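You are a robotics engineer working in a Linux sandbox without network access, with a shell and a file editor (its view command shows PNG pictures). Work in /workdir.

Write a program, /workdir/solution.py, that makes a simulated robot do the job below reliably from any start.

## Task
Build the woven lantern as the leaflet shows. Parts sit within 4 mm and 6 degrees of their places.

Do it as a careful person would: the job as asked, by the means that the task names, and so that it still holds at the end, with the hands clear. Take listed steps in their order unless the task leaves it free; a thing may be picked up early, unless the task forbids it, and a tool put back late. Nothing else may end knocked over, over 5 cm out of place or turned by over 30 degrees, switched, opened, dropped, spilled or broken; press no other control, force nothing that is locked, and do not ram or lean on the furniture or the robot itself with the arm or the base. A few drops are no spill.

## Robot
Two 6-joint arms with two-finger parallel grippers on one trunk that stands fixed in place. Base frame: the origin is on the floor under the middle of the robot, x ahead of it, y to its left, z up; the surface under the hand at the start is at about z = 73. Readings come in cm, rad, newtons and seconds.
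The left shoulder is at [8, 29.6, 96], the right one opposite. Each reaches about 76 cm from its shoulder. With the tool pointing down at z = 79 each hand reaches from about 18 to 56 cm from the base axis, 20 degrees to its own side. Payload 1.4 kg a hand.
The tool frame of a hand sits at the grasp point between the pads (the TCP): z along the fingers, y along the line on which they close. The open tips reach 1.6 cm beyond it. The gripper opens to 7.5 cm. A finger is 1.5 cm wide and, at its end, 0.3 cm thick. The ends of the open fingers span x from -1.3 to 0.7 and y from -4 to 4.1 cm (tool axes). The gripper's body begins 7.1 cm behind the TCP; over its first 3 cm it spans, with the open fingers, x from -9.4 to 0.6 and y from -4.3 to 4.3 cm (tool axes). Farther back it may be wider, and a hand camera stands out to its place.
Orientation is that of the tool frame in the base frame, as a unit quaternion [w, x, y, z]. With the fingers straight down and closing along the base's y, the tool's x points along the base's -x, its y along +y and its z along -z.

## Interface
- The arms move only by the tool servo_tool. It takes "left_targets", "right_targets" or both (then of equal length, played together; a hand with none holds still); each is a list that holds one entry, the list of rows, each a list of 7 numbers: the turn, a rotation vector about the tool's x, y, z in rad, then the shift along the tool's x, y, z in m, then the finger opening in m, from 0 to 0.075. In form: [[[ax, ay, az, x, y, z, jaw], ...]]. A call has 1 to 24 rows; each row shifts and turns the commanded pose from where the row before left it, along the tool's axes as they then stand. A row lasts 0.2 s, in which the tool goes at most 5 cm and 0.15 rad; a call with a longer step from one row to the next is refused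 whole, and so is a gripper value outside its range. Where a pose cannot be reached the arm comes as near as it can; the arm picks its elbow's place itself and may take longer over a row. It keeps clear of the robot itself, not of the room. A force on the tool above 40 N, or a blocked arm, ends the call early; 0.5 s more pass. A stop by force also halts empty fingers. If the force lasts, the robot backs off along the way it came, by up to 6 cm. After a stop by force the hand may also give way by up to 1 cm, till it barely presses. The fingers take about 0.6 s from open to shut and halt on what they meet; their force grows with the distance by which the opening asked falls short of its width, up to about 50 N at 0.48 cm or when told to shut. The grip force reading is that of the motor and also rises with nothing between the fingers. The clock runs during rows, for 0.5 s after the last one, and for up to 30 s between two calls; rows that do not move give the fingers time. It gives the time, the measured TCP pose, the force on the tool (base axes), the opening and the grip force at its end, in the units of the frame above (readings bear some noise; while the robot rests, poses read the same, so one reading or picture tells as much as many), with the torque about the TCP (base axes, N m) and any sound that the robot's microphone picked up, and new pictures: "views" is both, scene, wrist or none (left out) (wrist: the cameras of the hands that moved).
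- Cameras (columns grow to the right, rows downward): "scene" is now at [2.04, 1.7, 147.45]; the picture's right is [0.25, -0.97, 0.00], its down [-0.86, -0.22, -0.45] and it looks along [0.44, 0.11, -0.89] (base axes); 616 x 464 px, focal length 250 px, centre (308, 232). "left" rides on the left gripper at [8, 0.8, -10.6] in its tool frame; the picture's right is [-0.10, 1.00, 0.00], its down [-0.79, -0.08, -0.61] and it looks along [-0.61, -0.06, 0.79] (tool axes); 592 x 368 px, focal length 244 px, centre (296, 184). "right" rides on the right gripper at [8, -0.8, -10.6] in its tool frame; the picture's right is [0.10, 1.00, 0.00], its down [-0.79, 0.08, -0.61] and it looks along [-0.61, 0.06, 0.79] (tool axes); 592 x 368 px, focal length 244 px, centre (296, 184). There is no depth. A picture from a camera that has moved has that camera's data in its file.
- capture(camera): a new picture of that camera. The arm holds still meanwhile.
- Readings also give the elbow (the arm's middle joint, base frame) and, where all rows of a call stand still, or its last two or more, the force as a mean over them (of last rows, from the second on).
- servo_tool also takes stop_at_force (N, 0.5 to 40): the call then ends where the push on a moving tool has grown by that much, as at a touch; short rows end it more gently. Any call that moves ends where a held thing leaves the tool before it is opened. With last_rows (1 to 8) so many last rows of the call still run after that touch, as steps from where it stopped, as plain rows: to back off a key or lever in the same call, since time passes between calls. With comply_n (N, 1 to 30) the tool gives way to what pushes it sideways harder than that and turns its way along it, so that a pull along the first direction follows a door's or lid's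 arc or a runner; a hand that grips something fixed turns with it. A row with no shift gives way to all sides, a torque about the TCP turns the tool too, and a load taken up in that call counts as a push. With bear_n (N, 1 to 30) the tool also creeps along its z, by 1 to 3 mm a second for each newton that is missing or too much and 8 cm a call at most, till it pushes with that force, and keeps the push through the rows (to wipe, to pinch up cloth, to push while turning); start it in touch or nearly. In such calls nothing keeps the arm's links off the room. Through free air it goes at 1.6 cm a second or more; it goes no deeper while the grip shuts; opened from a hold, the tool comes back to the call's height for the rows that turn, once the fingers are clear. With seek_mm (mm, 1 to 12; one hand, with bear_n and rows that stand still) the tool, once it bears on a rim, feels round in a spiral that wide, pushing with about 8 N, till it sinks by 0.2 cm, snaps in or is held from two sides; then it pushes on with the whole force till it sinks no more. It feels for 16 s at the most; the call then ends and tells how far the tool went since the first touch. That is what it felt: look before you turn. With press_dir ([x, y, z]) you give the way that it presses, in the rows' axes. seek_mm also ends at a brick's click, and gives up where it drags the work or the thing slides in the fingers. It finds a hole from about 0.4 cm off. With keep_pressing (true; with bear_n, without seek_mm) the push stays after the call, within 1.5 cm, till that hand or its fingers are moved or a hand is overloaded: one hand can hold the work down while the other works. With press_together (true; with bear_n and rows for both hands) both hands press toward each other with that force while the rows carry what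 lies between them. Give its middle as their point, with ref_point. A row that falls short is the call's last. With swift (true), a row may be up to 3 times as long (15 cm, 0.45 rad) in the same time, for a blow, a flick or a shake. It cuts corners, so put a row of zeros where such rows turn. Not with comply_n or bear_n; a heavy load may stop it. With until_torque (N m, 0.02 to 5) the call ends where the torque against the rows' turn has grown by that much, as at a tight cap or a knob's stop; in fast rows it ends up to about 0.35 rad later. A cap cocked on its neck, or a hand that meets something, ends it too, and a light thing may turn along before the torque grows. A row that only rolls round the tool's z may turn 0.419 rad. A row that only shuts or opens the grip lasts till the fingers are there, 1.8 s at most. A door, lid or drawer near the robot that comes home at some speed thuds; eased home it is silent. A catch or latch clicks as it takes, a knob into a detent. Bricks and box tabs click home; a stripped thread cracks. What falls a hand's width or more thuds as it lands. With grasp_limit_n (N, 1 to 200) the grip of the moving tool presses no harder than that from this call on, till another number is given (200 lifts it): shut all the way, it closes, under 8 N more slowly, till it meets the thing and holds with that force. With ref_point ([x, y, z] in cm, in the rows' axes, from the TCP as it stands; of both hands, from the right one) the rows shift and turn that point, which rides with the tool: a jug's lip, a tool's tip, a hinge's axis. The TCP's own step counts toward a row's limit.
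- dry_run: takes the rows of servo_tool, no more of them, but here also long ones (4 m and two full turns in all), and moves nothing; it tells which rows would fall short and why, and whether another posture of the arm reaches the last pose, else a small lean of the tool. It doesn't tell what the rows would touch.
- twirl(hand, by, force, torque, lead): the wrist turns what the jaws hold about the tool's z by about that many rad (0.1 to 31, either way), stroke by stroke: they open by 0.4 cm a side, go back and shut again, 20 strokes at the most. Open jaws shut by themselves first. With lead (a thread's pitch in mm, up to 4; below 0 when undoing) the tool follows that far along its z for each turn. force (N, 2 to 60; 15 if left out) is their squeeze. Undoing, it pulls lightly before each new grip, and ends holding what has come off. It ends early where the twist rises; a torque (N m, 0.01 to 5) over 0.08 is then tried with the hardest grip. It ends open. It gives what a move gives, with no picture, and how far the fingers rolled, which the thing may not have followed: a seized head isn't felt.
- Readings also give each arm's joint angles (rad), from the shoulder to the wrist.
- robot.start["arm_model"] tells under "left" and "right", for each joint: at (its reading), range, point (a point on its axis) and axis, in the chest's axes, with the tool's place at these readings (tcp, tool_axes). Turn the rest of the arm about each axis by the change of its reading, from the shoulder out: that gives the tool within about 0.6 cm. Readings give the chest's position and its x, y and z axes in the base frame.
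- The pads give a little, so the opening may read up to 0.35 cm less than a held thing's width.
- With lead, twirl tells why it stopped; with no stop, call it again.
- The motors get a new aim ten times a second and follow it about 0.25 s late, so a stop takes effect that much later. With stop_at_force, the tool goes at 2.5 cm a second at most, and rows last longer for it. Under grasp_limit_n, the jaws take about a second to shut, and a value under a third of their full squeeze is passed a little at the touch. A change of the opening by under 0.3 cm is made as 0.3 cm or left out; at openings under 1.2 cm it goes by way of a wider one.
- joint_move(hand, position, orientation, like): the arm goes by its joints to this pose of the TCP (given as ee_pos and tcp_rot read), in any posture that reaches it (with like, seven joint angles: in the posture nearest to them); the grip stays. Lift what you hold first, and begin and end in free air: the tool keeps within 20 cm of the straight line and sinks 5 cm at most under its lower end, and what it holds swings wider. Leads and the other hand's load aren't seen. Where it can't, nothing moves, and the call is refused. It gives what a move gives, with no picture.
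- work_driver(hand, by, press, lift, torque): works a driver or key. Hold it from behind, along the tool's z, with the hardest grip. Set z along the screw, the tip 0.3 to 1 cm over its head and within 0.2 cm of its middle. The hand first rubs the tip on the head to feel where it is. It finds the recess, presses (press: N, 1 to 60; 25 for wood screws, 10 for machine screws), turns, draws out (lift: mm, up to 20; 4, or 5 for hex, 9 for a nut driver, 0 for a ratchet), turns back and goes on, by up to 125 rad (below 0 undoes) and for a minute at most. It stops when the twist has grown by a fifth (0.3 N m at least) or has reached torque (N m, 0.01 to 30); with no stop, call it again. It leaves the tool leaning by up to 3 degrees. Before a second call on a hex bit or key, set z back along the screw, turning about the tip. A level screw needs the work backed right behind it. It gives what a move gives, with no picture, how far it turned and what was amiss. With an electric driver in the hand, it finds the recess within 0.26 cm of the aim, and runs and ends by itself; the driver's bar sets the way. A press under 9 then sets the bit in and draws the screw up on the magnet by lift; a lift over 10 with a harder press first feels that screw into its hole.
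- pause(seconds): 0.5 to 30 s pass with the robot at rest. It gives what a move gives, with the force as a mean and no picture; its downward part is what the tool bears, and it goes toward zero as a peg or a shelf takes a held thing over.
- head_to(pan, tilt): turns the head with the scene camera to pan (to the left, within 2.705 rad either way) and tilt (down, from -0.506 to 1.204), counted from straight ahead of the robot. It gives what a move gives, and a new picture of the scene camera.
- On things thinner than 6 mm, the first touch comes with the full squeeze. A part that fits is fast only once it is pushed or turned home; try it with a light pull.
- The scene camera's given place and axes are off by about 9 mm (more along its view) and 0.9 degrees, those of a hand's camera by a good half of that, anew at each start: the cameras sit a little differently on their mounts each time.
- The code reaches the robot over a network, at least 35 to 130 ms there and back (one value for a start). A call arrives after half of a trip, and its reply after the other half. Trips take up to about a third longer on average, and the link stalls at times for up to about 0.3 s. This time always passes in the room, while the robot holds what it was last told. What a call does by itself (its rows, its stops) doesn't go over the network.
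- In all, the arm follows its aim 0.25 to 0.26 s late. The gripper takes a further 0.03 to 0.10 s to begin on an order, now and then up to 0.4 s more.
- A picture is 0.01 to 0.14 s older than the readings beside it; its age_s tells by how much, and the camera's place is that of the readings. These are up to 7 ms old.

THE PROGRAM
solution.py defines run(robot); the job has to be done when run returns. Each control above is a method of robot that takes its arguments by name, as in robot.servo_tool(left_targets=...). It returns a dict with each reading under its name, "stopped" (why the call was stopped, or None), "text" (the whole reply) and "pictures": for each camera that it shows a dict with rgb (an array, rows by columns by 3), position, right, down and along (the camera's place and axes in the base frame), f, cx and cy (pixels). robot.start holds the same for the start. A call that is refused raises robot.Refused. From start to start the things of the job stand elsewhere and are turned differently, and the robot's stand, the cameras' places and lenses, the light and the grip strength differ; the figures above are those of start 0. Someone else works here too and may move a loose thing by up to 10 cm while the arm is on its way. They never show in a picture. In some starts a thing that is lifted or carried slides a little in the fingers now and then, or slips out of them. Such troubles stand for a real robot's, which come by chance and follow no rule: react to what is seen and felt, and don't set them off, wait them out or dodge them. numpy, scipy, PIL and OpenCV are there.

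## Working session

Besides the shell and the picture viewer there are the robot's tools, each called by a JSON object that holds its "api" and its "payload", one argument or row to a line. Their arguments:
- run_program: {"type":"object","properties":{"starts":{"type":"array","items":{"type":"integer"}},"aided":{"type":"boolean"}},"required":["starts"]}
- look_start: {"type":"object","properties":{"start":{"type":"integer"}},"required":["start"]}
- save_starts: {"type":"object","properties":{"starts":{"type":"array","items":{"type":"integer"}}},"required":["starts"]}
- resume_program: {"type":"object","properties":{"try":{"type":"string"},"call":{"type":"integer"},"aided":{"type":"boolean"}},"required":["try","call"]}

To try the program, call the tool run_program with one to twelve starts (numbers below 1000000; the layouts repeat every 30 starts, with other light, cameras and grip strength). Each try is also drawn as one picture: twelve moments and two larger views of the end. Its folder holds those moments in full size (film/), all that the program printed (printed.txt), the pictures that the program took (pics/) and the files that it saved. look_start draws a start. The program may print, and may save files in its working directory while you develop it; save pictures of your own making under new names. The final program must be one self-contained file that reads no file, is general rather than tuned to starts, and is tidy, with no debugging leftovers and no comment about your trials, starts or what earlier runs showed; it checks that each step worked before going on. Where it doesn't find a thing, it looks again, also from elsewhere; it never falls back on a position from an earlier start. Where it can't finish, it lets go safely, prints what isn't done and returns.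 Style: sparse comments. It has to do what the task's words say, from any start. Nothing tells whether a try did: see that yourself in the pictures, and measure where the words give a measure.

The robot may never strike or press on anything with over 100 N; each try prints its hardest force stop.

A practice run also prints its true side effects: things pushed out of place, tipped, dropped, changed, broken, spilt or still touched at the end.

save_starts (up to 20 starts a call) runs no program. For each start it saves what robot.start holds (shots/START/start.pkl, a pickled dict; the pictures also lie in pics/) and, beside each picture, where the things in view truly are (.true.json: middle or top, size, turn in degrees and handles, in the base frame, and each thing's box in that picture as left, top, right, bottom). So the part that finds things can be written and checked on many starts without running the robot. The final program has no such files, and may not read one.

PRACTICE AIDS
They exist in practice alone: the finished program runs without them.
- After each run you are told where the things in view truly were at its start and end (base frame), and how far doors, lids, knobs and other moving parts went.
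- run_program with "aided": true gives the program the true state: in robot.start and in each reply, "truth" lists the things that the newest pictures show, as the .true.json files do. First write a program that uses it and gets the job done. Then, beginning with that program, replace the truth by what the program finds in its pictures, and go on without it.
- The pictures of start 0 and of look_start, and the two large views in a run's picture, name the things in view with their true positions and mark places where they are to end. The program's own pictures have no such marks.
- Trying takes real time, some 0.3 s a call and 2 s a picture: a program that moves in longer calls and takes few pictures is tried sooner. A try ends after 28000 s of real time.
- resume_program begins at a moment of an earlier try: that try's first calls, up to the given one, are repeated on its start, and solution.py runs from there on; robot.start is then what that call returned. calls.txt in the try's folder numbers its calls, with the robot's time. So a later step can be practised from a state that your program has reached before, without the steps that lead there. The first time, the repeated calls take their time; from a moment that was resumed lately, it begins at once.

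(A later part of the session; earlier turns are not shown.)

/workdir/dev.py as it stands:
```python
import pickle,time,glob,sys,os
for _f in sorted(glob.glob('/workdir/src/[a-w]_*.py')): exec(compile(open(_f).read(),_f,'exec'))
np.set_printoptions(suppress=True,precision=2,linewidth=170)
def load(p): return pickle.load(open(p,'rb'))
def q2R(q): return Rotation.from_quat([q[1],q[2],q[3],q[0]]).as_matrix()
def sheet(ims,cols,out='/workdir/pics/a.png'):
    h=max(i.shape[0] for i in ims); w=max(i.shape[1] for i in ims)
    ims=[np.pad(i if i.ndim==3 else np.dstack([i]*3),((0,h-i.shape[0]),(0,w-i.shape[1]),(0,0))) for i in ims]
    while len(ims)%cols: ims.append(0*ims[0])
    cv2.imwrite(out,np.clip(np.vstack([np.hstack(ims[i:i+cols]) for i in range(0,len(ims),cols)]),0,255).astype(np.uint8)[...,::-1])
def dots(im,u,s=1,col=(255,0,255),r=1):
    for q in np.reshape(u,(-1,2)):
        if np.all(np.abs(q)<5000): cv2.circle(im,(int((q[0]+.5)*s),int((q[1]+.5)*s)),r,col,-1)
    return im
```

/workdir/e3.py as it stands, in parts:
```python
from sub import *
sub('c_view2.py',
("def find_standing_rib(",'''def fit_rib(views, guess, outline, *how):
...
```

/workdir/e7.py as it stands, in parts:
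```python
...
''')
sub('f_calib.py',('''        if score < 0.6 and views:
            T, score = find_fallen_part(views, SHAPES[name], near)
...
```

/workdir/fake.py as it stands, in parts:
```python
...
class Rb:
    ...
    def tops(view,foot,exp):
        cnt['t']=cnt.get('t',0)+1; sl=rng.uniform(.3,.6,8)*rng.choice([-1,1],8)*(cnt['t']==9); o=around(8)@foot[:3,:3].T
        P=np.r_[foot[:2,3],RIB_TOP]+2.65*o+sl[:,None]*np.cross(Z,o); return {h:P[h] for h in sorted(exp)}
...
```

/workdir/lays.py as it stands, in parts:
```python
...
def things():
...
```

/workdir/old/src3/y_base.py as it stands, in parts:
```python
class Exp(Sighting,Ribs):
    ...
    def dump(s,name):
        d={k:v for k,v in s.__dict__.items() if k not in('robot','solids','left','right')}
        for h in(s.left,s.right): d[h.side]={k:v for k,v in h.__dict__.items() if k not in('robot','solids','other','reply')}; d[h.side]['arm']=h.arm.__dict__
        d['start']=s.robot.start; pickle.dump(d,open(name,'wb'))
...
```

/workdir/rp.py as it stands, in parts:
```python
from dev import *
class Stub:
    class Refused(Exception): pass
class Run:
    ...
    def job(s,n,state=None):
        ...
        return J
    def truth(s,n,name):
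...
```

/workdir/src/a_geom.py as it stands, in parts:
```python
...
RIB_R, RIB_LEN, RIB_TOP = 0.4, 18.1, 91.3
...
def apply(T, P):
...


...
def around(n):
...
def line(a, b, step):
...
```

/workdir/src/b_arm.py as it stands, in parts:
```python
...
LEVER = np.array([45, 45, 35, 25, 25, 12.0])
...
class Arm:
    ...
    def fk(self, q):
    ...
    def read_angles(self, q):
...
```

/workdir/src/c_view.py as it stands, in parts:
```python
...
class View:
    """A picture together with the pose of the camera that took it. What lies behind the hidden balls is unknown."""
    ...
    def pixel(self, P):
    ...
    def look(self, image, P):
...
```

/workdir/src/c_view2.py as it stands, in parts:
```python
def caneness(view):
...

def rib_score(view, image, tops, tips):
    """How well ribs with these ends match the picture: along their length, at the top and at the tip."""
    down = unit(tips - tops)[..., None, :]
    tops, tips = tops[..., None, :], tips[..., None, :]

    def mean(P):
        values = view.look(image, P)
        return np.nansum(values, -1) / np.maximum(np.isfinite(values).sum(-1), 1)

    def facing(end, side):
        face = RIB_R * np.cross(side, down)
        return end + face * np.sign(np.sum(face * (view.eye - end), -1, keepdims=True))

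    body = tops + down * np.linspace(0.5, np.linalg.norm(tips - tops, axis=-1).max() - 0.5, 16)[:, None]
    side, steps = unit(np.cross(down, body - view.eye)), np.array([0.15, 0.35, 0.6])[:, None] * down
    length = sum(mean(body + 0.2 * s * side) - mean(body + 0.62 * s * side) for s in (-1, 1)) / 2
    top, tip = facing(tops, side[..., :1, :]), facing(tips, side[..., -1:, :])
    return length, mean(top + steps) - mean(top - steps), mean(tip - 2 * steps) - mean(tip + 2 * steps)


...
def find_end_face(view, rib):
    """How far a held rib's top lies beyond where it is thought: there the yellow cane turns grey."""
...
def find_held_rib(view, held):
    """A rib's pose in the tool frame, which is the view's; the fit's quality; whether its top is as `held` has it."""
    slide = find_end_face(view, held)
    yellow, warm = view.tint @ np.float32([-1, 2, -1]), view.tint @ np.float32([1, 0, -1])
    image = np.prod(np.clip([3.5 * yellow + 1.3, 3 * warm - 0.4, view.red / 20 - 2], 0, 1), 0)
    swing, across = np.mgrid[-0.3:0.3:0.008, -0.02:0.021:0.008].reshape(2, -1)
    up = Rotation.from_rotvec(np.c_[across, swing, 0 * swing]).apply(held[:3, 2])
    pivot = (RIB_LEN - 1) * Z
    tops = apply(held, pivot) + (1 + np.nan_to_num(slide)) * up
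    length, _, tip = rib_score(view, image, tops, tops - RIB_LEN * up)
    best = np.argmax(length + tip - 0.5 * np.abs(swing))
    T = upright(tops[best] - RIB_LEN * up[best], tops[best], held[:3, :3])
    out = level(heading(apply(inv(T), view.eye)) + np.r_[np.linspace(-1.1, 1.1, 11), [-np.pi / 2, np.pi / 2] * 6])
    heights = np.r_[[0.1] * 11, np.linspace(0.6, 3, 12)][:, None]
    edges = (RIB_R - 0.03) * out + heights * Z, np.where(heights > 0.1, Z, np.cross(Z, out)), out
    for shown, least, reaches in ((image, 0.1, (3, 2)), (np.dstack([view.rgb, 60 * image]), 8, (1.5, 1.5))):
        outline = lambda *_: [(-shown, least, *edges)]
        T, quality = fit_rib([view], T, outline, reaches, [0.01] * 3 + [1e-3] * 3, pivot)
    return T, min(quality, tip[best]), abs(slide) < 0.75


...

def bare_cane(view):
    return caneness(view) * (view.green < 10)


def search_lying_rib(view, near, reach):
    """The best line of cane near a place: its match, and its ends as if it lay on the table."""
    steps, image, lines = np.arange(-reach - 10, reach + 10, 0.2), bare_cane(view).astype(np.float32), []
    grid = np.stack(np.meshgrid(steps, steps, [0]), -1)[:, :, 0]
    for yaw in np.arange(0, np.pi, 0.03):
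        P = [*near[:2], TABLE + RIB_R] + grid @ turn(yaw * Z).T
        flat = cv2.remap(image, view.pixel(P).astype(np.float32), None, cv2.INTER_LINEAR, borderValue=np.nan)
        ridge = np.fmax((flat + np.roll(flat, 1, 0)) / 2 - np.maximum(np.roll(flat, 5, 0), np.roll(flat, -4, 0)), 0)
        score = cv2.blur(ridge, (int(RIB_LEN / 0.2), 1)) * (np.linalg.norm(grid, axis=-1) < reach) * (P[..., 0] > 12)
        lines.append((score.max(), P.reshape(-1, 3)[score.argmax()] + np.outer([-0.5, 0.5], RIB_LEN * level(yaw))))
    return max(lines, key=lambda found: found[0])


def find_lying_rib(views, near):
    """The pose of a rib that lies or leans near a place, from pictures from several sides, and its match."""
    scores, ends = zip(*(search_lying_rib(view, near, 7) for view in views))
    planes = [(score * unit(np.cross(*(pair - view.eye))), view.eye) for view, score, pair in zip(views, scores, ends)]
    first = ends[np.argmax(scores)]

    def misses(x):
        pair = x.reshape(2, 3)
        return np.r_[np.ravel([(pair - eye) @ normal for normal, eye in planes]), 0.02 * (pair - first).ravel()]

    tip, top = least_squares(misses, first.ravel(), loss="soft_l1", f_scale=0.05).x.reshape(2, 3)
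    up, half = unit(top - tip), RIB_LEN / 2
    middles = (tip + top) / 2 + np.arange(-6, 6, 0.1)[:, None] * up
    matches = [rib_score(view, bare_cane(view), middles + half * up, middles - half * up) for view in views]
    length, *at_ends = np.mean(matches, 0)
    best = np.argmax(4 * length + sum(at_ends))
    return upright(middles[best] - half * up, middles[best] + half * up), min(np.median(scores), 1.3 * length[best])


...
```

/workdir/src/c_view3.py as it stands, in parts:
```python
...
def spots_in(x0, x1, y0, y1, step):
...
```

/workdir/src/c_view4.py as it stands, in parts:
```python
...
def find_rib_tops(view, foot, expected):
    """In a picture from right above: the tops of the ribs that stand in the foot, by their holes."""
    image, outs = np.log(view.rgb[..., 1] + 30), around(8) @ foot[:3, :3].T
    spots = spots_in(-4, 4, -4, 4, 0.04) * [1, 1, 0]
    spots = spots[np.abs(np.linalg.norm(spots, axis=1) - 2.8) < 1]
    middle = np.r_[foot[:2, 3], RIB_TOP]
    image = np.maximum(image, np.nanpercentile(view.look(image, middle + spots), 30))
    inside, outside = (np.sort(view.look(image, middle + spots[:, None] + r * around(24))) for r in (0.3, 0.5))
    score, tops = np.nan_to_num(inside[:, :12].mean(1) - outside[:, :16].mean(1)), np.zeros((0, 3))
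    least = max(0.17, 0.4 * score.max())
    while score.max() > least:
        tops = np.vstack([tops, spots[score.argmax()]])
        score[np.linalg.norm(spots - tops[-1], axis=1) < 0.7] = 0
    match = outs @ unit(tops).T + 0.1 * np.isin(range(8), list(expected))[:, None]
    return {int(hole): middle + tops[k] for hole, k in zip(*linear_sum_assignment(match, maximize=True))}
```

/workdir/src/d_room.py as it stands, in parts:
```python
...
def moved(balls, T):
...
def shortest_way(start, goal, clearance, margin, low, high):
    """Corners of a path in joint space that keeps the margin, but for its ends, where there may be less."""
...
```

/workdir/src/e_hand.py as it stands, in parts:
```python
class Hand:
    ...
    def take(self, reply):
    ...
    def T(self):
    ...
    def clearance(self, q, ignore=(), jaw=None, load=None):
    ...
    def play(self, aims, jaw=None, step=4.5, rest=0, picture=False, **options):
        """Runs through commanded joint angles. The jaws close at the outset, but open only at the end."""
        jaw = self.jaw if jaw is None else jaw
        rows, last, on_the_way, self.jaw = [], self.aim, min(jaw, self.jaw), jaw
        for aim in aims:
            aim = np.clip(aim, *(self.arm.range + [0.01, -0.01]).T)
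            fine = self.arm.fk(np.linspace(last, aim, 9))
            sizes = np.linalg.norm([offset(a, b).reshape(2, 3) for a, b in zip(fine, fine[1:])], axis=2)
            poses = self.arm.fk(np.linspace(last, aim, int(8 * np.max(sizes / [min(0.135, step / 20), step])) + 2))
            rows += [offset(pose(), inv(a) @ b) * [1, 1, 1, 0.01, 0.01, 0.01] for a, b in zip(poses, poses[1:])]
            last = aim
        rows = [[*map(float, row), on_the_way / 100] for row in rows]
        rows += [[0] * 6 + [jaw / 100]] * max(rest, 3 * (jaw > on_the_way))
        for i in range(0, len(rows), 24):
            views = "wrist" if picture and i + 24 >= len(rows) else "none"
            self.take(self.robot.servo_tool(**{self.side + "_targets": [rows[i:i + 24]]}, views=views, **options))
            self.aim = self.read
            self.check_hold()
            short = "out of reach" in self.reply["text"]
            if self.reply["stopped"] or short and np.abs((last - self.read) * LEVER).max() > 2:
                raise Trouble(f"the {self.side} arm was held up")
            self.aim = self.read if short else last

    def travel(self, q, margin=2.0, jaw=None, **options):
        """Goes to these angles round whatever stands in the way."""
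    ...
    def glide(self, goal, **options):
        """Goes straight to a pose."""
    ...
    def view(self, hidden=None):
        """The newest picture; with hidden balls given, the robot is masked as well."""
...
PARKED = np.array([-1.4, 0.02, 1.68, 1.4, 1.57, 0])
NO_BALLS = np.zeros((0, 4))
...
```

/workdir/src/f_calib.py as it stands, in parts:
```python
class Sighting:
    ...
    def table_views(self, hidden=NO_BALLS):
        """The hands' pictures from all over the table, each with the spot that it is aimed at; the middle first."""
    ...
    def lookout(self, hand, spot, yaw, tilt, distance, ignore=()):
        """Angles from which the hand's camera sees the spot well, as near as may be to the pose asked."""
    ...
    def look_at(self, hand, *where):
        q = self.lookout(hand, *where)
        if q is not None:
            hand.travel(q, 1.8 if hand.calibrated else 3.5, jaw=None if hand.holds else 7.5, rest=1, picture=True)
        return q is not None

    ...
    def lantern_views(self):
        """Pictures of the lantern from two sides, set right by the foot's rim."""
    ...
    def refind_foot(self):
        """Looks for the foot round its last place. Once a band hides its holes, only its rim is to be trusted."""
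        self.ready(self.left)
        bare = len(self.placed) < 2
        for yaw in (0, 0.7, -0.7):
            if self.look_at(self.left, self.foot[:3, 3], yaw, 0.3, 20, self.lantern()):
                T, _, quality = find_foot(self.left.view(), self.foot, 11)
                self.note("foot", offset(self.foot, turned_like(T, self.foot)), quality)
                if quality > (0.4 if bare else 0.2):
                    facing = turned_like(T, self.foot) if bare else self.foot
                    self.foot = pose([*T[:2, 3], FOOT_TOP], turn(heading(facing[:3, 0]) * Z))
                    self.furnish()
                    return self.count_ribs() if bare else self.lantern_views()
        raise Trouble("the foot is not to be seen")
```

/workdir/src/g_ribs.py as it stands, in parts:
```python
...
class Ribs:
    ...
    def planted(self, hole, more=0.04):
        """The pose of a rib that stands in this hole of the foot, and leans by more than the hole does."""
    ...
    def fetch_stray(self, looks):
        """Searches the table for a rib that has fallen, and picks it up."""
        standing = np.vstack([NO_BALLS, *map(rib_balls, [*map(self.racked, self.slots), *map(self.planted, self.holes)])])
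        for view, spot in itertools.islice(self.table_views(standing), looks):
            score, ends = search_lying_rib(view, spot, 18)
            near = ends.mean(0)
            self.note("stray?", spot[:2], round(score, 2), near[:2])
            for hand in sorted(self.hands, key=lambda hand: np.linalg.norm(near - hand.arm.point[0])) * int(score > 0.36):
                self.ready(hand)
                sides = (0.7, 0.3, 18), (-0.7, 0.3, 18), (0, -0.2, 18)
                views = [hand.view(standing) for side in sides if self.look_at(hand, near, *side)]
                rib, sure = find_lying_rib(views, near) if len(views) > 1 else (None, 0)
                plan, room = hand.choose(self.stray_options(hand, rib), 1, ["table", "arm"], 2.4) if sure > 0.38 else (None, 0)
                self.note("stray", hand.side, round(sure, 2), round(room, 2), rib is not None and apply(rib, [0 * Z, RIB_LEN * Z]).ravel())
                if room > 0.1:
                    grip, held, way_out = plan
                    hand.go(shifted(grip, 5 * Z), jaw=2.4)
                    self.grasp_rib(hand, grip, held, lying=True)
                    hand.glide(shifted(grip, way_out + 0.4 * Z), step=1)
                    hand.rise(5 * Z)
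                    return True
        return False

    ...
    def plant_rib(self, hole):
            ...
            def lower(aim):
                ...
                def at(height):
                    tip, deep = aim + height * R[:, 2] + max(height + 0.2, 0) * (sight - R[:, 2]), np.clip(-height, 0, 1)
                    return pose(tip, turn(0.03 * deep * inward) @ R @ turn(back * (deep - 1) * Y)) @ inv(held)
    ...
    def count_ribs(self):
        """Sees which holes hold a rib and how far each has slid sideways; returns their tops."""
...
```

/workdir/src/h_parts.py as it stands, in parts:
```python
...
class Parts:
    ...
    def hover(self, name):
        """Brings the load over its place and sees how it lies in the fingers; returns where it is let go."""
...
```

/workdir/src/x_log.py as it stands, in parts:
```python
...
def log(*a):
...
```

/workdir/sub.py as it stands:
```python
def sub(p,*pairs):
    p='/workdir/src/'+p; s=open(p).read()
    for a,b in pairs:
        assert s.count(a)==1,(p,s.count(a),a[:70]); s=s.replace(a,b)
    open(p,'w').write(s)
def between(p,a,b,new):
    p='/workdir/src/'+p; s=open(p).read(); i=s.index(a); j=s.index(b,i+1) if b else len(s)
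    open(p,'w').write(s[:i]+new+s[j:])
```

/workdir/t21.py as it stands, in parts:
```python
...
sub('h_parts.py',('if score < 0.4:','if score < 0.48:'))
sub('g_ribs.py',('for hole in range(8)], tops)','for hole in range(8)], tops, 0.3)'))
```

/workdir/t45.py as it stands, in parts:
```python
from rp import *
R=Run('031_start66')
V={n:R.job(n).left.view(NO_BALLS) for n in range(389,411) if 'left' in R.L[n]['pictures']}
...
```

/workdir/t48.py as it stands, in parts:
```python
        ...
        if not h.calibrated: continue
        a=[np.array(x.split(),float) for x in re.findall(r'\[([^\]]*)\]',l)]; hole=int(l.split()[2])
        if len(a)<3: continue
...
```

View /workdir/pics/a.png

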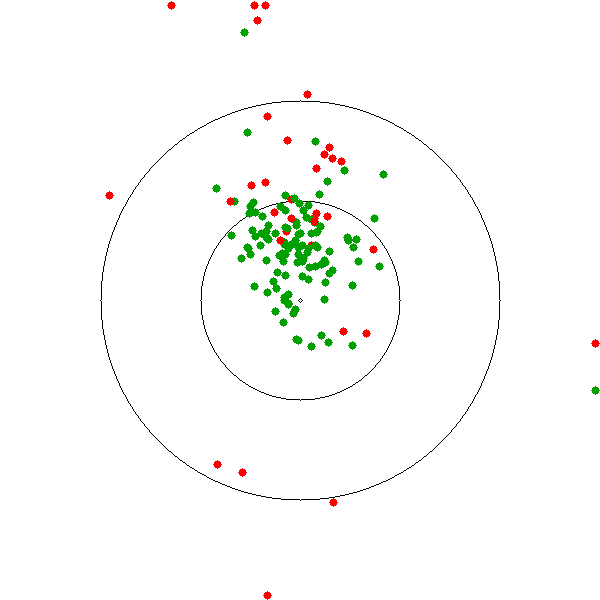

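```bash
cd /workdir && python3 - <<'EOF'
from sub import *
sub('g_ribs.py',('max(height + 0.2, 0) * (sight - R[:, 2])','max(height, -0.15) * (sight - R[:, 2])'))
EOF
cat > t55.py <<'EOF'
from rp import *
R=Run('032_start74'); ims=[]
for n in (349,387,428):
    J=R.job(n); v=J.left.view(); tops=find_rib_tops(v,J.foot,J.holes); c=v.pixel(np.r_[J.foot[:2,3],RIB_TOP]).round().astype(int); x0,y0=max(c[0]-90,0),max(c[1]-90,0); k=3
    im=cv2.resize(v.rgb[y0:y0+180,x0:x0+180].astype(np.uint8),None,fx=k,fy=k,interpolation=cv2.INTER_CUBIC)
    ims.append(dots(im,v.pixel(np.array(list(tops.values())))-[x0,y0],k,r=3))
J=R.job(399,387)
for n in (399,400,401):
    J.left.take(R.L[n]); print(n,J.left.T[:3,3],J.left.T[:3,2],J.left.q,J.left.clearance(J.left.q),J.left.gap, J.left.force); 
    if n<401: ims.append(R.L[n]['pictures']['left']['rgb'])
J.left.take(R.L[399]); q0=J.left.q; J.left.take(R.L[400]); q1=J.left.q
print(J.left.clearance(np.linspace(q0,q1,21)))
way=shortest_way(q0,q1,J.left.clearance,1.8,*(J.left.arm.range+[.15,-.15]).T); print(np.array(way)); print([J.left.clearance(np.linspace(a,b,11)) for a,b in zip(way,way[1:])])
sheet(ims,3)
EOF
python3 t55.py
```

```text
399 [19.81  9.16 94.82] [ 0.05 -0.09 -0.99] [ 0.97 -0.02  1.96  1.09  1.56 -0.01] 2.6079734772337204 7.5 [ 0.8 -0.8 -0.1]
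400 [32.29 10.65 90.36] [ 0.31  0.06 -0.95] [0.65 0.14 1.97 0.81 1.81 0.82] 2.748124407784113 7.5 [ 0.2 -0.2  0.8]
401 [35.99 18.82 90.13] [ 0.12 -0.28 -0.95] [ 0.33  0.14  1.98  0.82  1.34 -0.84] 4.36076664214717 7.5 [-0.2 -0.1  0.8]
[2.61 2.22 1.89 1.63 1.47 1.43 1.51 1.65 1.84 2.05 2.32 2.38 2.21 2.12 1.94 1.62 1.51 1.78 2.22 2.39 2.75]
[[ 0.97 -0.02  1.96  1.09  1.56 -0.01]
 [ 0.88 -0.05  1.84  0.93  1.81  0.23]
 [ 0.65  0.14  1.97  0.81  1.81  0.82]]
[array([2.61, 2.66, 2.93, 3.3 , 3.87, 4.57, 5.28, 5.73, 6.15, 6.7 , 7.33]), array([7.33, 6.29, 5.28, 4.34, 3.48, 2.77, 2.31, 2.2 , 2.44, 2.77, 2.75])]
```

View /workdir/pics/a.png

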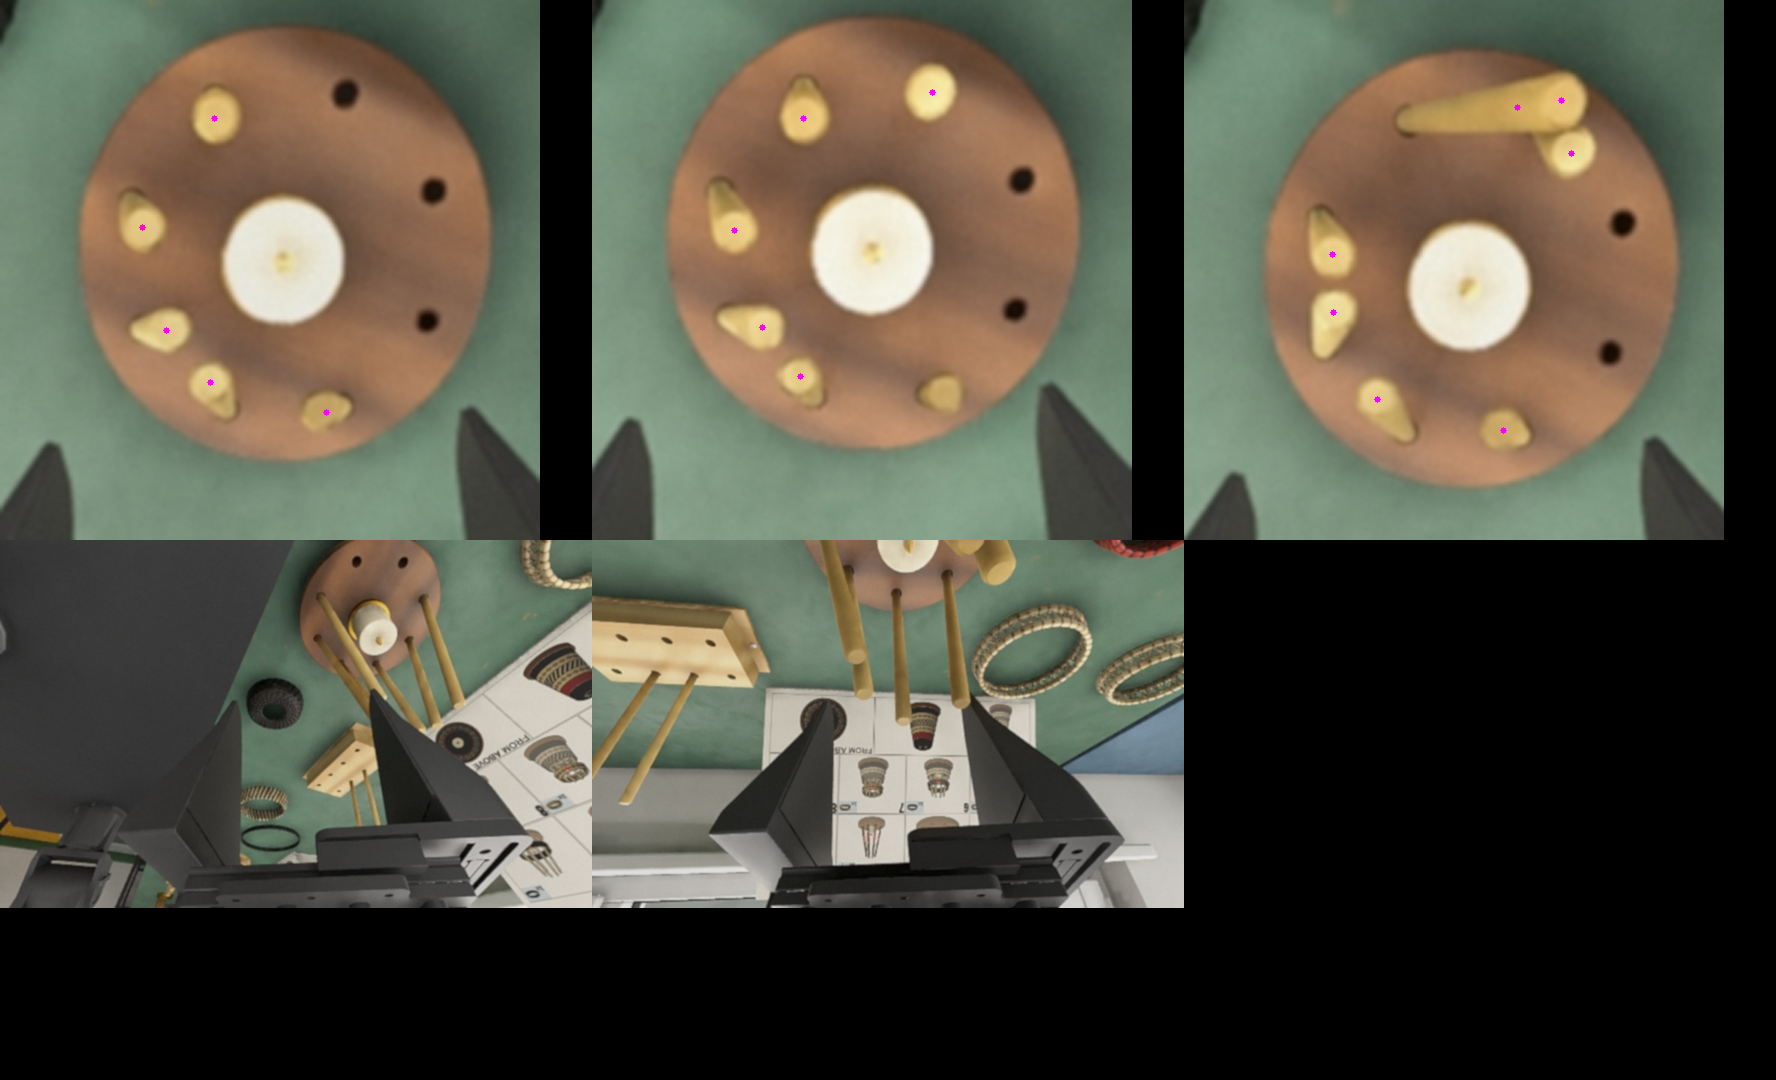

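```bash
cd /workdir && cat > t56.py <<'EOF'
from rp import *
R=Run('032_start74'); J=R.job(399,387); h=J.left
near=search_lying_rib(h.view(np.vstack([NO_BALLS, *map(rib_balls, [*map(J.racked, J.slots), *map(J.planted, J.holes)])])),np.array([22,6,73.]),18)[1].mean(0); print(near)
q1=J.lookout(h,near,0.7,0.3,18); q0=h.q
way=shortest_way(q0,q1,h.clearance,1.8,*(h.arm.range+[.15,-.15]).T); print(np.array(way))
for a,b in zip(way,way[1:]):
    L=np.linspace(a,b,13); print(h.clearance(L)); print(h.clearance(L,[k for k in h.solids if k!=('rib',5)]+['arm'])); print(h.arm.fk(L[::3])[:,:3,3])
print(R.L[400]['time']-R.L[399]['time'], apply(J.planted(5),RIB_LEN*Z), R.L[400]['text'][:300])
EOF
python3 t56.py
```

```text
[38.77 12.45 73.4 ]
[[ 0.97 -0.02  1.96  1.09  1.56 -0.01]
 [ 0.97 -0.1   1.95  1.01  1.67  0.29]
 [ 0.64  0.14  1.98  0.82  1.8   0.83]]
[2.61 2.71 2.83 2.96 3.11 3.27 3.44 3.59 3.76 3.92 4.07 4.23 4.41]
[3.86 3.88 3.9  3.94 4.   4.07 4.15 4.25 4.36 4.49 4.62 4.77 4.92]
[[19.81  9.16 94.82]
 [20.27  8.71 95.33]
 [20.74  8.24 95.87]
 [21.21  7.78 96.46]
 [21.7   7.3  97.09]]
[4.41 3.75 3.17 2.7  2.4  2.34 2.49 2.07 1.97 2.   1.93 2.11 2.05]
[4.92 4.33 3.84 3.49 3.29 3.24 3.39 3.27 3.15 3.29 3.65 4.18 4.85]
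[[21.7   7.3  97.09]
 [24.19  7.72 95.43]
 [26.72  8.45 93.69]
 [29.24  9.52 91.88]
 [31.69 10.95 90.01]]
4.0 [26.58  8.76 91.22] time: 687.2
left_ee_pos: [32.22, 10.7, 90.63]
left_tcp_rot: [0.155, -0.083, 0.984, -0.001]
left_contact_force: [0.2, -0.2, 0.8]
left_mean force: [-2.26, -0.57, 18.75]
left_ft_torque: [0.04, -0.08, 0.0]
left_finger_gap: 7.5
left_finger_force: 0.1
left_joint angles: [0.644, 0.138, 0.0, 1.96, 0.805, 1.
```

```bash
cd /workdir && cat > t57.py <<'EOF'
from rp import *
R=Run('032_start74'); o=[]
for n,r in enumerate(R.L):
    f=r.get('left_mean force')
    if f is not None and np.linalg.norm(f)>6: o.append((n,np.round(f).astype(int).tolist()))
print(sum(r.get('left_mean force') is not None for r in R.L),o)
for n in (399,400,401): print(n,[(t['centre'],t['tilt'],t['yaw']) for t in R.L[n]['truth'] if 'rib' in t['name'] and t['centre'][0]<38])
print(R.L[400]['text'])
EOF
python3 t57.py; ls runs/032_start74 runs/032_start74/film
```

```text
202 [(400, [-2, -1, 19])]
399 [([31.4, 8.7, 82.5], 13, -29.0), ([28.5, 7.0, 82.5], 12, 93.0), ([31.1, 14.8, 82.5], 168, -34.0), ([25.1, 7.9, 82.5], 168, -67.0), ([32.4, 11.6, 82.5], 13, 106.0), ([23.3, 11.0, 82.5], 168, -67.0)]
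400 [([31.4, 8.6, 82.5], 13, -30.0), ([28.7, 7.2, 82.5], 13, 104.0), ([31.5, 15.0, 82.5], 167, -31.0), ([24.1, 9.1, 83.3], 167, -67.0), ([32.8, 11.6, 82.5], 13, 104.0), ([23.7, 11.8, 82.5], 167, -76.0)]
401 [([31.4, 8.5, 82.5], 13, -30.0), ([28.7, 7.3, 82.5], 13, 104.0), ([31.5, 15.0, 82.5], 167, -31.0), ([24.5, 9.3, 83.2], 165, -67.0), ([32.8, 11.5, 82.5], 13, 104.0), ([23.7, 11.8, 82.5], 167, -76.0)]
time: 687.2
left_ee_pos: [32.22, 10.7, 90.63]
left_tcp_rot: [0.155, -0.083, 0.984, -0.001]
left_contact_force: [0.2, -0.2, 0.8]
left_mean force: [-2.26, -0.57, 18.75]
left_ft_torque: [0.04, -0.08, 0.0]
left_finger_gap: 7.5
left_finger_force: 0.1
left_joint angles: [0.644, 0.138, 0.0, 1.96, 0.805, 1.775, 0.787]
left_elbow: [10.49, 26.6, 122.11]
right_ee_pos: [10.46, -53.82, 100.92]
right_tcp_rot: [0.013, 0.644, 0.765, -0.012]
right_contact_force: [0.1, -1.1, -0.2]
right_mean force: [-0.23, -1.18, 0.39]
right_ft_torque: [0.04, -0.02, -0.02]
right_finger_gap: 7.45
right_finger_force: 0.1
right_joint angles: [-1.388, 0.028, 0.0, 1.676, 1.403, 1.573, 0.012]
right_elbow: [6.49, -32.71, 122.4]
left joints allow a turn about the tool's z of: [2.967, -1.222]
chest position: [0.01, -0.02, 96.01]
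chest axes: [[1.0, 0.0, 0.0], [0.0, 1.0, 0.0], [0.0, 0.0, 1.0]]
head pan, tilt: [0.25, 1.0]
runs/032_start74:
calls.txt
film
film.png
log.pkl
out.txt
pics
printed.txt
solution.py
states.pkl

runs/032_start74/film:
00_0s.png
01_56s.png
02_106s.png
03_158s.png
04_243s.png
05_379s.png
06_585s.png
07_766s.png
08_899s.png
09_981s.png
10_1143s.png
11_1353s.png
```

```bash
cd /workdir && python3 - <<'EOF'
from sub import *
between('e_hand.py','    def travel(self','    def glide(','''    def travel(self, q, margin=2.0, jaw=None, **options):
        """Goes to these angles round whatever stands in the way, the slower the nearer it comes to things."""
        low, high = (self.arm.range + [0.15, -0.15]).T
        clearance = lambda q: self.clearance(q, jaw=self.gap if jaw is None else min(jaw, self.gap))
        way, aims = shortest_way(self.q, q, clearance, margin, low, high), []
        for a, b in zip(way, way[1:]):
            fine = line(a * LEVER, b * LEVER, 0.5) / LEVER
            speed = np.clip(0.8 * ndimage.minimum_filter1d(clearance(fine), 7), 1.5, 4.5)
            aims += [*fine[:-1][np.diff(np.cumsum(0.5 / speed).astype(int)) > 0], b, b]
        self.play([self.arm.read_angles(aim) for aim in aims], jaw, **options)

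''')
EOF
cat > t58.py <<'EOF'
from rp import *
S=[]
for name in sorted(os.listdir('runs')):
    if not os.path.exists('runs/%s/states.pkl'%name) or name<'026': continue
    R=Run(name)
    for l in R.lines:
        if l.split()[1:2]!=['count']: continue
        n=int(l.split()[0]); J=R.job(n); h=J.left
        if not h.calibrated or 'left' not in h.reply['pictures'] or abs((h.T@h.mount)[0,3]-J.foot[0,3])>1.5: continue
        f=R.truth(n,'foot'); k=None
        if f: k=sum(np.hypot(*(np.array(t['centre'])-f[0]['centre'])[:2])<5.6 and abs(t['centre'][2]-82.5)<.3 for t in R.truth(n,'rib') or [])
        S.append(dict(name=name[:3]+name[9:]+':%d'%n,pic=h.reply['pictures']['left'],T=h.T@h.mount,table=h.table,foot=J.foot,k=k,placed=len(J.placed),holes=J.holes))
pickle.dump(S,open('apex.pkl','wb')); print(len(S))
EOF
python3 t58.py; cat > t59.py <<'EOF'
from dev import *
S=load('apex.pkl')
def peaks(view,foot,w):
    yellow, warm = view.tint @ np.float32([-1, 2, -1]), view.tint @ np.float32([1, 0, -1])
    cane = np.prod(np.clip([3.5 * yellow + 1.3, 3 * warm - 0.4, view.red / 20 - 2], 0, 1), 0)
    image = np.log(view.rgb[..., 1] + 30)
    spots = spots_in(-4, 4, -4, 4, 0.04) * [1, 1, 0]
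    spots = spots[np.abs(np.linalg.norm(spots, axis=1) - 2.8) < 1]
    middle = np.r_[foot[:2, 3], RIB_TOP]
    image = np.maximum(image, np.nanpercentile(view.look(image, middle + spots), 30))+w*cane
    inside, outside = (np.sort(view.look(image, middle + spots[:, None] + r * around(24))) for r in (0.3, 0.5))
    score= np.nan_to_num(inside[:, :12].mean(1) - outside[:, :16].mean(1)); o=[]; P=[]
    for _ in range(10):
        o.append(score.max()); P.append(spots[score.argmax()]); score[np.linalg.norm(spots - P[-1], axis=1) < 0.7] = 0
    return np.array(o),np.array(P)
res={}
for s in S:
    if s['k'] is None or s['name'].startswith('03274') and int(s['name'].split(':')[1])>400: continue
    v=View(s['pic'],s['T'],s['table']); k=s['k']; row=[]
    for w in (0,0.2,0.4):
        o,P=peaks(v,s['foot'],w)
        if w==0: P0=P[:k]
        d=np.linalg.norm(P0[:,None]-P[:k],axis=2).min(1).max() if k else 0
        row+=[o[k-1] if k else 9,o[k],d]
    res.setdefault((s['name'].split(':')[0],s['placed']>1),[]).append(row)
for k,a in res.items():
    a=np.array(a); print(k,len(a),*[np.array([a[:,j].min(),a[:,j+1].max(),a[:,j+2].max()]) for j in (0,3,6)])
EOF
python3 t59.py
```

```text
48
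('02744', False) 1 [0.39 0.07 0.  ] [0.51 0.13 0.04] [0.61 0.23 0.04]
('02783', False) 1 [0.37 0.08 0.  ] [0.53 0.13 0.04] [0.7  0.24 0.04]
('02835', False) 1 [0.4  0.12 0.  ] [0.57 0.14 0.  ] [0.74 0.16 0.  ]
('02837', False) 1 [0.28 0.1  0.  ] [0.44 0.11 0.04] [0.6  0.12 0.06]
('02950', False) 1 [0.4  0.09 0.  ] [0.53 0.16 0.06] [0.66 0.23 0.06]
('02959', False) 2 [0.32 0.11 0.  ] [0.4  0.18 0.06] [0.47 0.25 0.06]
('03050', True) 3 [1.11 0.26 0.  ] [1.12 0.29 0.06] [1.08 0.32 0.06]
('03166', False) 15 [0.23 0.1  0.  ] [0.41 0.1  0.08] [0.59 0.19 0.09]
('03173', False) 5 [9.   0.11 0.  ] [9.   0.11 0.  ] [9.   0.15 0.  ]
('03261', False) 4 [9.   0.09 0.  ] [9.  0.1 0. ] [9.   0.12 0.  ]
('03274', False) 8 [0.16 0.12 0.  ] [0.31 0.12 0.06] [0.47 0.14 0.06]
```

```bash
cd /workdir && python3 - <<'EOF'
from sub import *
sub('c_view2.py',('''def rib_score(''','''def cane_on_wood(view):
    """Tells cane from the foot's wood too, and in shadow."""
    yellow, warm = view.tint @ np.float32([-1, 2, -1]), view.tint @ np.float32([1, 0, -1])
    return np.prod(np.clip([3.5 * yellow + 1.3, 3 * warm - 0.4, view.red / 20 - 2], 0, 1), 0)


def rib_score('''),('''    slide = find_end_face(view, held)
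    yellow, warm = view.tint @ np.float32([-1, 2, -1]), view.tint @ np.float32([1, 0, -1])
    image = np.prod(np.clip([3.5 * yellow + 1.3, 3 * warm - 0.4, view.red / 20 - 2], 0, 1), 0)
''','''    slide, image = find_end_face(view, held), cane_on_wood(view)
'''))
sub('c_view4.py',('middle + spots), 30))','middle + spots), 30)) + 0.3 * cane_on_wood(view)'),('max(0.17, 0.4 * score.max())','max(0.28, 0.3 * score.max())'))
EOF
cat > t60.py <<'EOF'
from dev import *
for s in load('apex.pkl'):
    n=len(find_rib_tops(View(s['pic'],s['T'],s['table']),s['foot'],s['holes']))
    if n!=s['k']: print(s['name'],n,s['k'])
EOF
python3 t60.py; cat > t61.py <<'EOF'
from rp import *
import dev,re
old=dev.bare_cane
for name in ('031_start66','032_start74'):
    R=Run(name)
    for l in R.lines:
        w=l.split()
        if w[1:2] not in (['stray'],['stray?']) or int(w[0])>530: continue
        n=int(w[0]); J=R.job(n); side=w[2] if w[1]=='stray' else 'left' if 'left' in R.L[n]['pictures'] else 'right'
        K=R.job(n,min([k for k in R.S if k>n] or [max(R.S)]))
        if not getattr(J,side).calibrated: continue
        true=[np.array(t['centre']) for t in R.truth(n,'rib') or [] if t['centre'][2]<80]
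        st=np.vstack([NO_BALLS,*map(rib_balls,[*map(J.racked,K.slots|J.slots),*map(J.planted,J.holes)])])
        edges=moved([(x,y,z,0.7) for x in(-4.4,4.4) for y in range(-9,10) for z in (0,-1.5,-3)],J.rack); o=[]
        for f,hid in ((old,st),(cane_on_wood,np.vstack([st,edges]))):
            dev.bare_cane=f
            if w[1]=='stray?':
                a=np.array(re.findall(r'\[([^\]]*)\]',l)[0].split(),float); sc,e=search_lying_rib(getattr(J,side).view(hid),np.r_[a,73],18); near=e.mean(0); o+=['%.2f'%sc,near[:2].round()]
            else:
                vs=[getattr(R.job(m),side).view(hid) for m in range(n-2,n+1) if side in R.L[m]['pictures']]
                near=np.array(re.findall(r'\[([^\]]*)\]',[x for x in R.lines[:R.lines.index(l)] if 'stray?' in x][-1])[1].split()+[73.4],float)
                rib,sure=find_lying_rib(vs,near); o+=['%.2f'%sure,apply(rib,9.05*Z).round(1)]
        print(name[9:],n,w[1],*o,'true',*true,flush=True)
EOF
python3 t61.py
```

```text
03274:428 8 5
03274:472 8 6
03274:503 8 6
03274:535 8 6
03274:566 8 6
03274:596 8 6
66 72 stray? 0.71 [40.  2.] 0.77 [40.  2.] true [39.5  2.  76.3]
66 75 stray 0.65 [39.3  2.2 76.5] 0.79 [39.4  2.2 76.7] true [39.5  2.  76.3]
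66 192 stray? 0.48 [51. -4.] 0.59 [51. -4.] true [50.9 -4.4 73.4]
66 197 stray 0.41 [50.9 -4.7 73.7] 0.39 [50.8 -4.7 73.8] true [50.9 -4.4 73.4]
74 82 stray? 0.51 [35.  0.] 0.74 [35.  0.] true [34.9  1.5 76.3]
74 85 stray 0.36 [33.7  2.1 76.4] 0.73 [34.9  0.7 76.4] true [34.9  1.5 76.3]
74 388 stray? 0.29 [ 39. -12.] 0.12 [43. 21.] true
74 389 stray? 0.45 [32.  9.] 0.46 [32. 10.] true
74 392 stray 0.19 [33.7 10.5 60.8] 0.15 [31.7 12.4 74.5] true
74 397 stray 0.22 [26.2  7.3 68.8] 0.08 [26.4  6.8 69.9] true
74 399 stray? 0.87 [39. 12.] 0.78 [39. 12.] true
74 402 stray 0.32 [31.7 15.2 79.3] 0.32 [31.7 15.1 79.8] true
74 407 stray 0.09 [36.3 19.7 57.8] 0.01 [25.7 13.5 55.5] true
74 410 stray? 0.18 [35. 12.] 0.19 [29. 20.] true
74 411 stray? 0.43 [ 39. -15.] 0.10 [49. -5.] true
74 415 stray 0.47 [ 38.5 -14.6  75.7] 0.05 [ 41.3 -21.   73.5] true
74 504 stray? 0.28 [ 39. -12.] 0.19 [30.  7.] true [26.   5.  75.6]
74 505 stray? 0.12 [31. 10.] 0.17 [32.  8.] true [26.   5.  75.6]
74 506 stray? 0.48 [21. -1.] 0.59 [21. -1.] true [26.   5.  75.6]
74 511 stray 0.35 [25.3  4.7 75.9] 0.57 [25.2  4.6 75.9] true [26.   5.  75.6]
74 516 stray 0.38 [24.7  4.1 76.6] 0.55 [24.3  3.8 77. ] true [26.   5.  75.6]
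74 517 stray? 0.14 [29. 12.] 0.13 [29.  8.] true [26.   5.  75.6]
74 518 stray? 0.48 [ 39. -14.] 0.09 [50. -6.] true [26.   5.  75.6]
74 522 stray 0.54 [ 38.5 -14.3  75.6] 0.06 [ 43.6 -19.2  69. ] true [26.   5.  75.6]
```

```bash
cd /workdir && python3 - <<'EOF'
from sub import *
sub('c_view2.py',('''def bare_cane(view):
    return caneness(view) * (view.green < 10)


''',''),('bare_cane(view).astype(np.float32)','cane_on_wood(view).astype(np.float32)'),('rib_score(view, bare_cane(view),','rib_score(view, cane_on_wood(view),'))
sub('g_ribs.py',('''        standing = np.vstack([NO_BALLS, *map(rib_balls, [*map(self.racked, self.slots), *map(self.planted, self.holes)])])
        for view, spot in itertools.islice(self.table_views(standing), looks):''','''        rack_sides = moved([(x, y, z, 0.7) for x in (-4.4, 4.4) for y in range(-9, 10) for z in (0, -1.5, -3)], self.rack)
        standing = np.vstack([rack_sides, *map(rib_balls, [*map(self.racked, self.slots), *map(self.planted, self.holes)])])
        for view, spot in itertools.islice(self.table_views(standing), looks):'''),('if sure > 0.38 else','if sure > 0.35 else'))
sub('e_hand.py',('jaw = self.jaw if jaw is None else jaw\n        rows','jaw = self.jaw if jaw is None or self.holds else jaw\n        rows'))
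sub('f_calib.py',('jaw=None if hand.holds else 7.5','jaw=7.5'),('''                    return self.count_ribs() if bare else self.lantern_views()
''','''                    if not self.left.holds:
                        (self.count_ribs if bare else self.lantern_views)()
                    return
'''))
EOF
cat > t62.py <<'EOF'
from rp import *
R=Run('032_start61'); print(R.L[36]['text'][:900]); J=R.job(35,9); h=J.right
for n in (33,34,35,36,37):
    for k in J.hands: k.take(R.L[n])
    print(n,h.T[:3,3],h.T[:3,2],h.read,h.clearance(h.q),h.force,J.left.T[:3,3])
for k in J.hands: k.take(R.L[35])
way=shortest_way(h.q,PARKED,h.clearance,2,*(h.arm.range+[.15,-.15]).T); print(np.array(way))
EOF
python3 t62.py
```

```text
time: 150.1
left_ee_pos: [10.11, 53.89, 101.27]
left_tcp_rot: [0.012, -0.643, 0.766, 0.017]
left_contact_force: [-0.3, 0.1, -0.2]
left_ft_torque: [-0.01, 0.02, -0.02]
left_finger_gap: 7.47
left_finger_force: 0.0
left_joint angles: [-1.393, 0.024, 0.0, 1.665, 1.412, 1.583, 0.003]
left_elbow: [6.5, 32.6, 122.4]
right_ee_pos: [19.69, -80.23, 99.72]
right_tcp_rot: [0.182, 0.61, 0.761, -0.129]
right_contact_force: [0.5, -4.9, 3.1]
right_ft_torque: [-0.02, 0.0, -0.01]
right_finger_gap: 7.51
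right_finger_force: 0.1
right_joint angles: [-1.311, 1.1, 0.0, 0.061, 1.532, 1.562, 0.042]
right_elbow: [12.6, -54.68, 108.0]
right joints allow a turn about the tool's z of: [0.0, 0.0]
chest position: [0.01, 0.01, 96.0]
chest axes: [[1.0, 0.0, 0.0], [0.0, 1.0, 0.0], [0.0, 0.0, 1.0]]
head pan, tilt: [0.25, 1.0]
stops so far: 1
stopped in row 22 (right hand): the arm was blocked; the commanded pose is now th
33 [52.36 -4.89 96.68] [ 0.42  0.02 -0.91] [0.52 1.18 0.02 1.55 1.77 0.46] 4.182635562349692 [-0.3 -2.  -2.4] [  9.09  54.57 101.  ]
34 [52.34 -4.89 96.78] [ 0.42  0.02 -0.91] [0.52 1.18 0.02 1.55 1.77 0.46] 4.268464753779219 [-0.8 -0.2 -0.4] [  9.04  54.69 105.06]
35 [52.34 -4.89 96.78] [ 0.42  0.02 -0.91] [0.52 1.18 0.02 1.55 1.77 0.46] 4.268464753779219 [-0.7  0.  -1.1] [  9.26  54.4  101.1 ]
36 [ 19.71 -80.22  99.68] [ 0.12 -0.42 -0.9 ] [-1.31  1.1   0.06  1.53  1.56  0.04] 6.685430398924859 [ 0.5 -4.9  3.1] [  9.22  54.41 101.1 ]
37 [ 19.71 -80.22  99.68] [ 0.12 -0.42 -0.9 ] [-1.31  1.1   0.06  1.53  1.56  0.04] 6.685430398924859 [ 1.3 -4.   3.5] [  9.31  54.5  105.16]
[[ 0.52  1.18  0.02  1.55  1.77  0.46]
 [-1.4   0.02  1.68  1.4   1.57  0.  ]]
```

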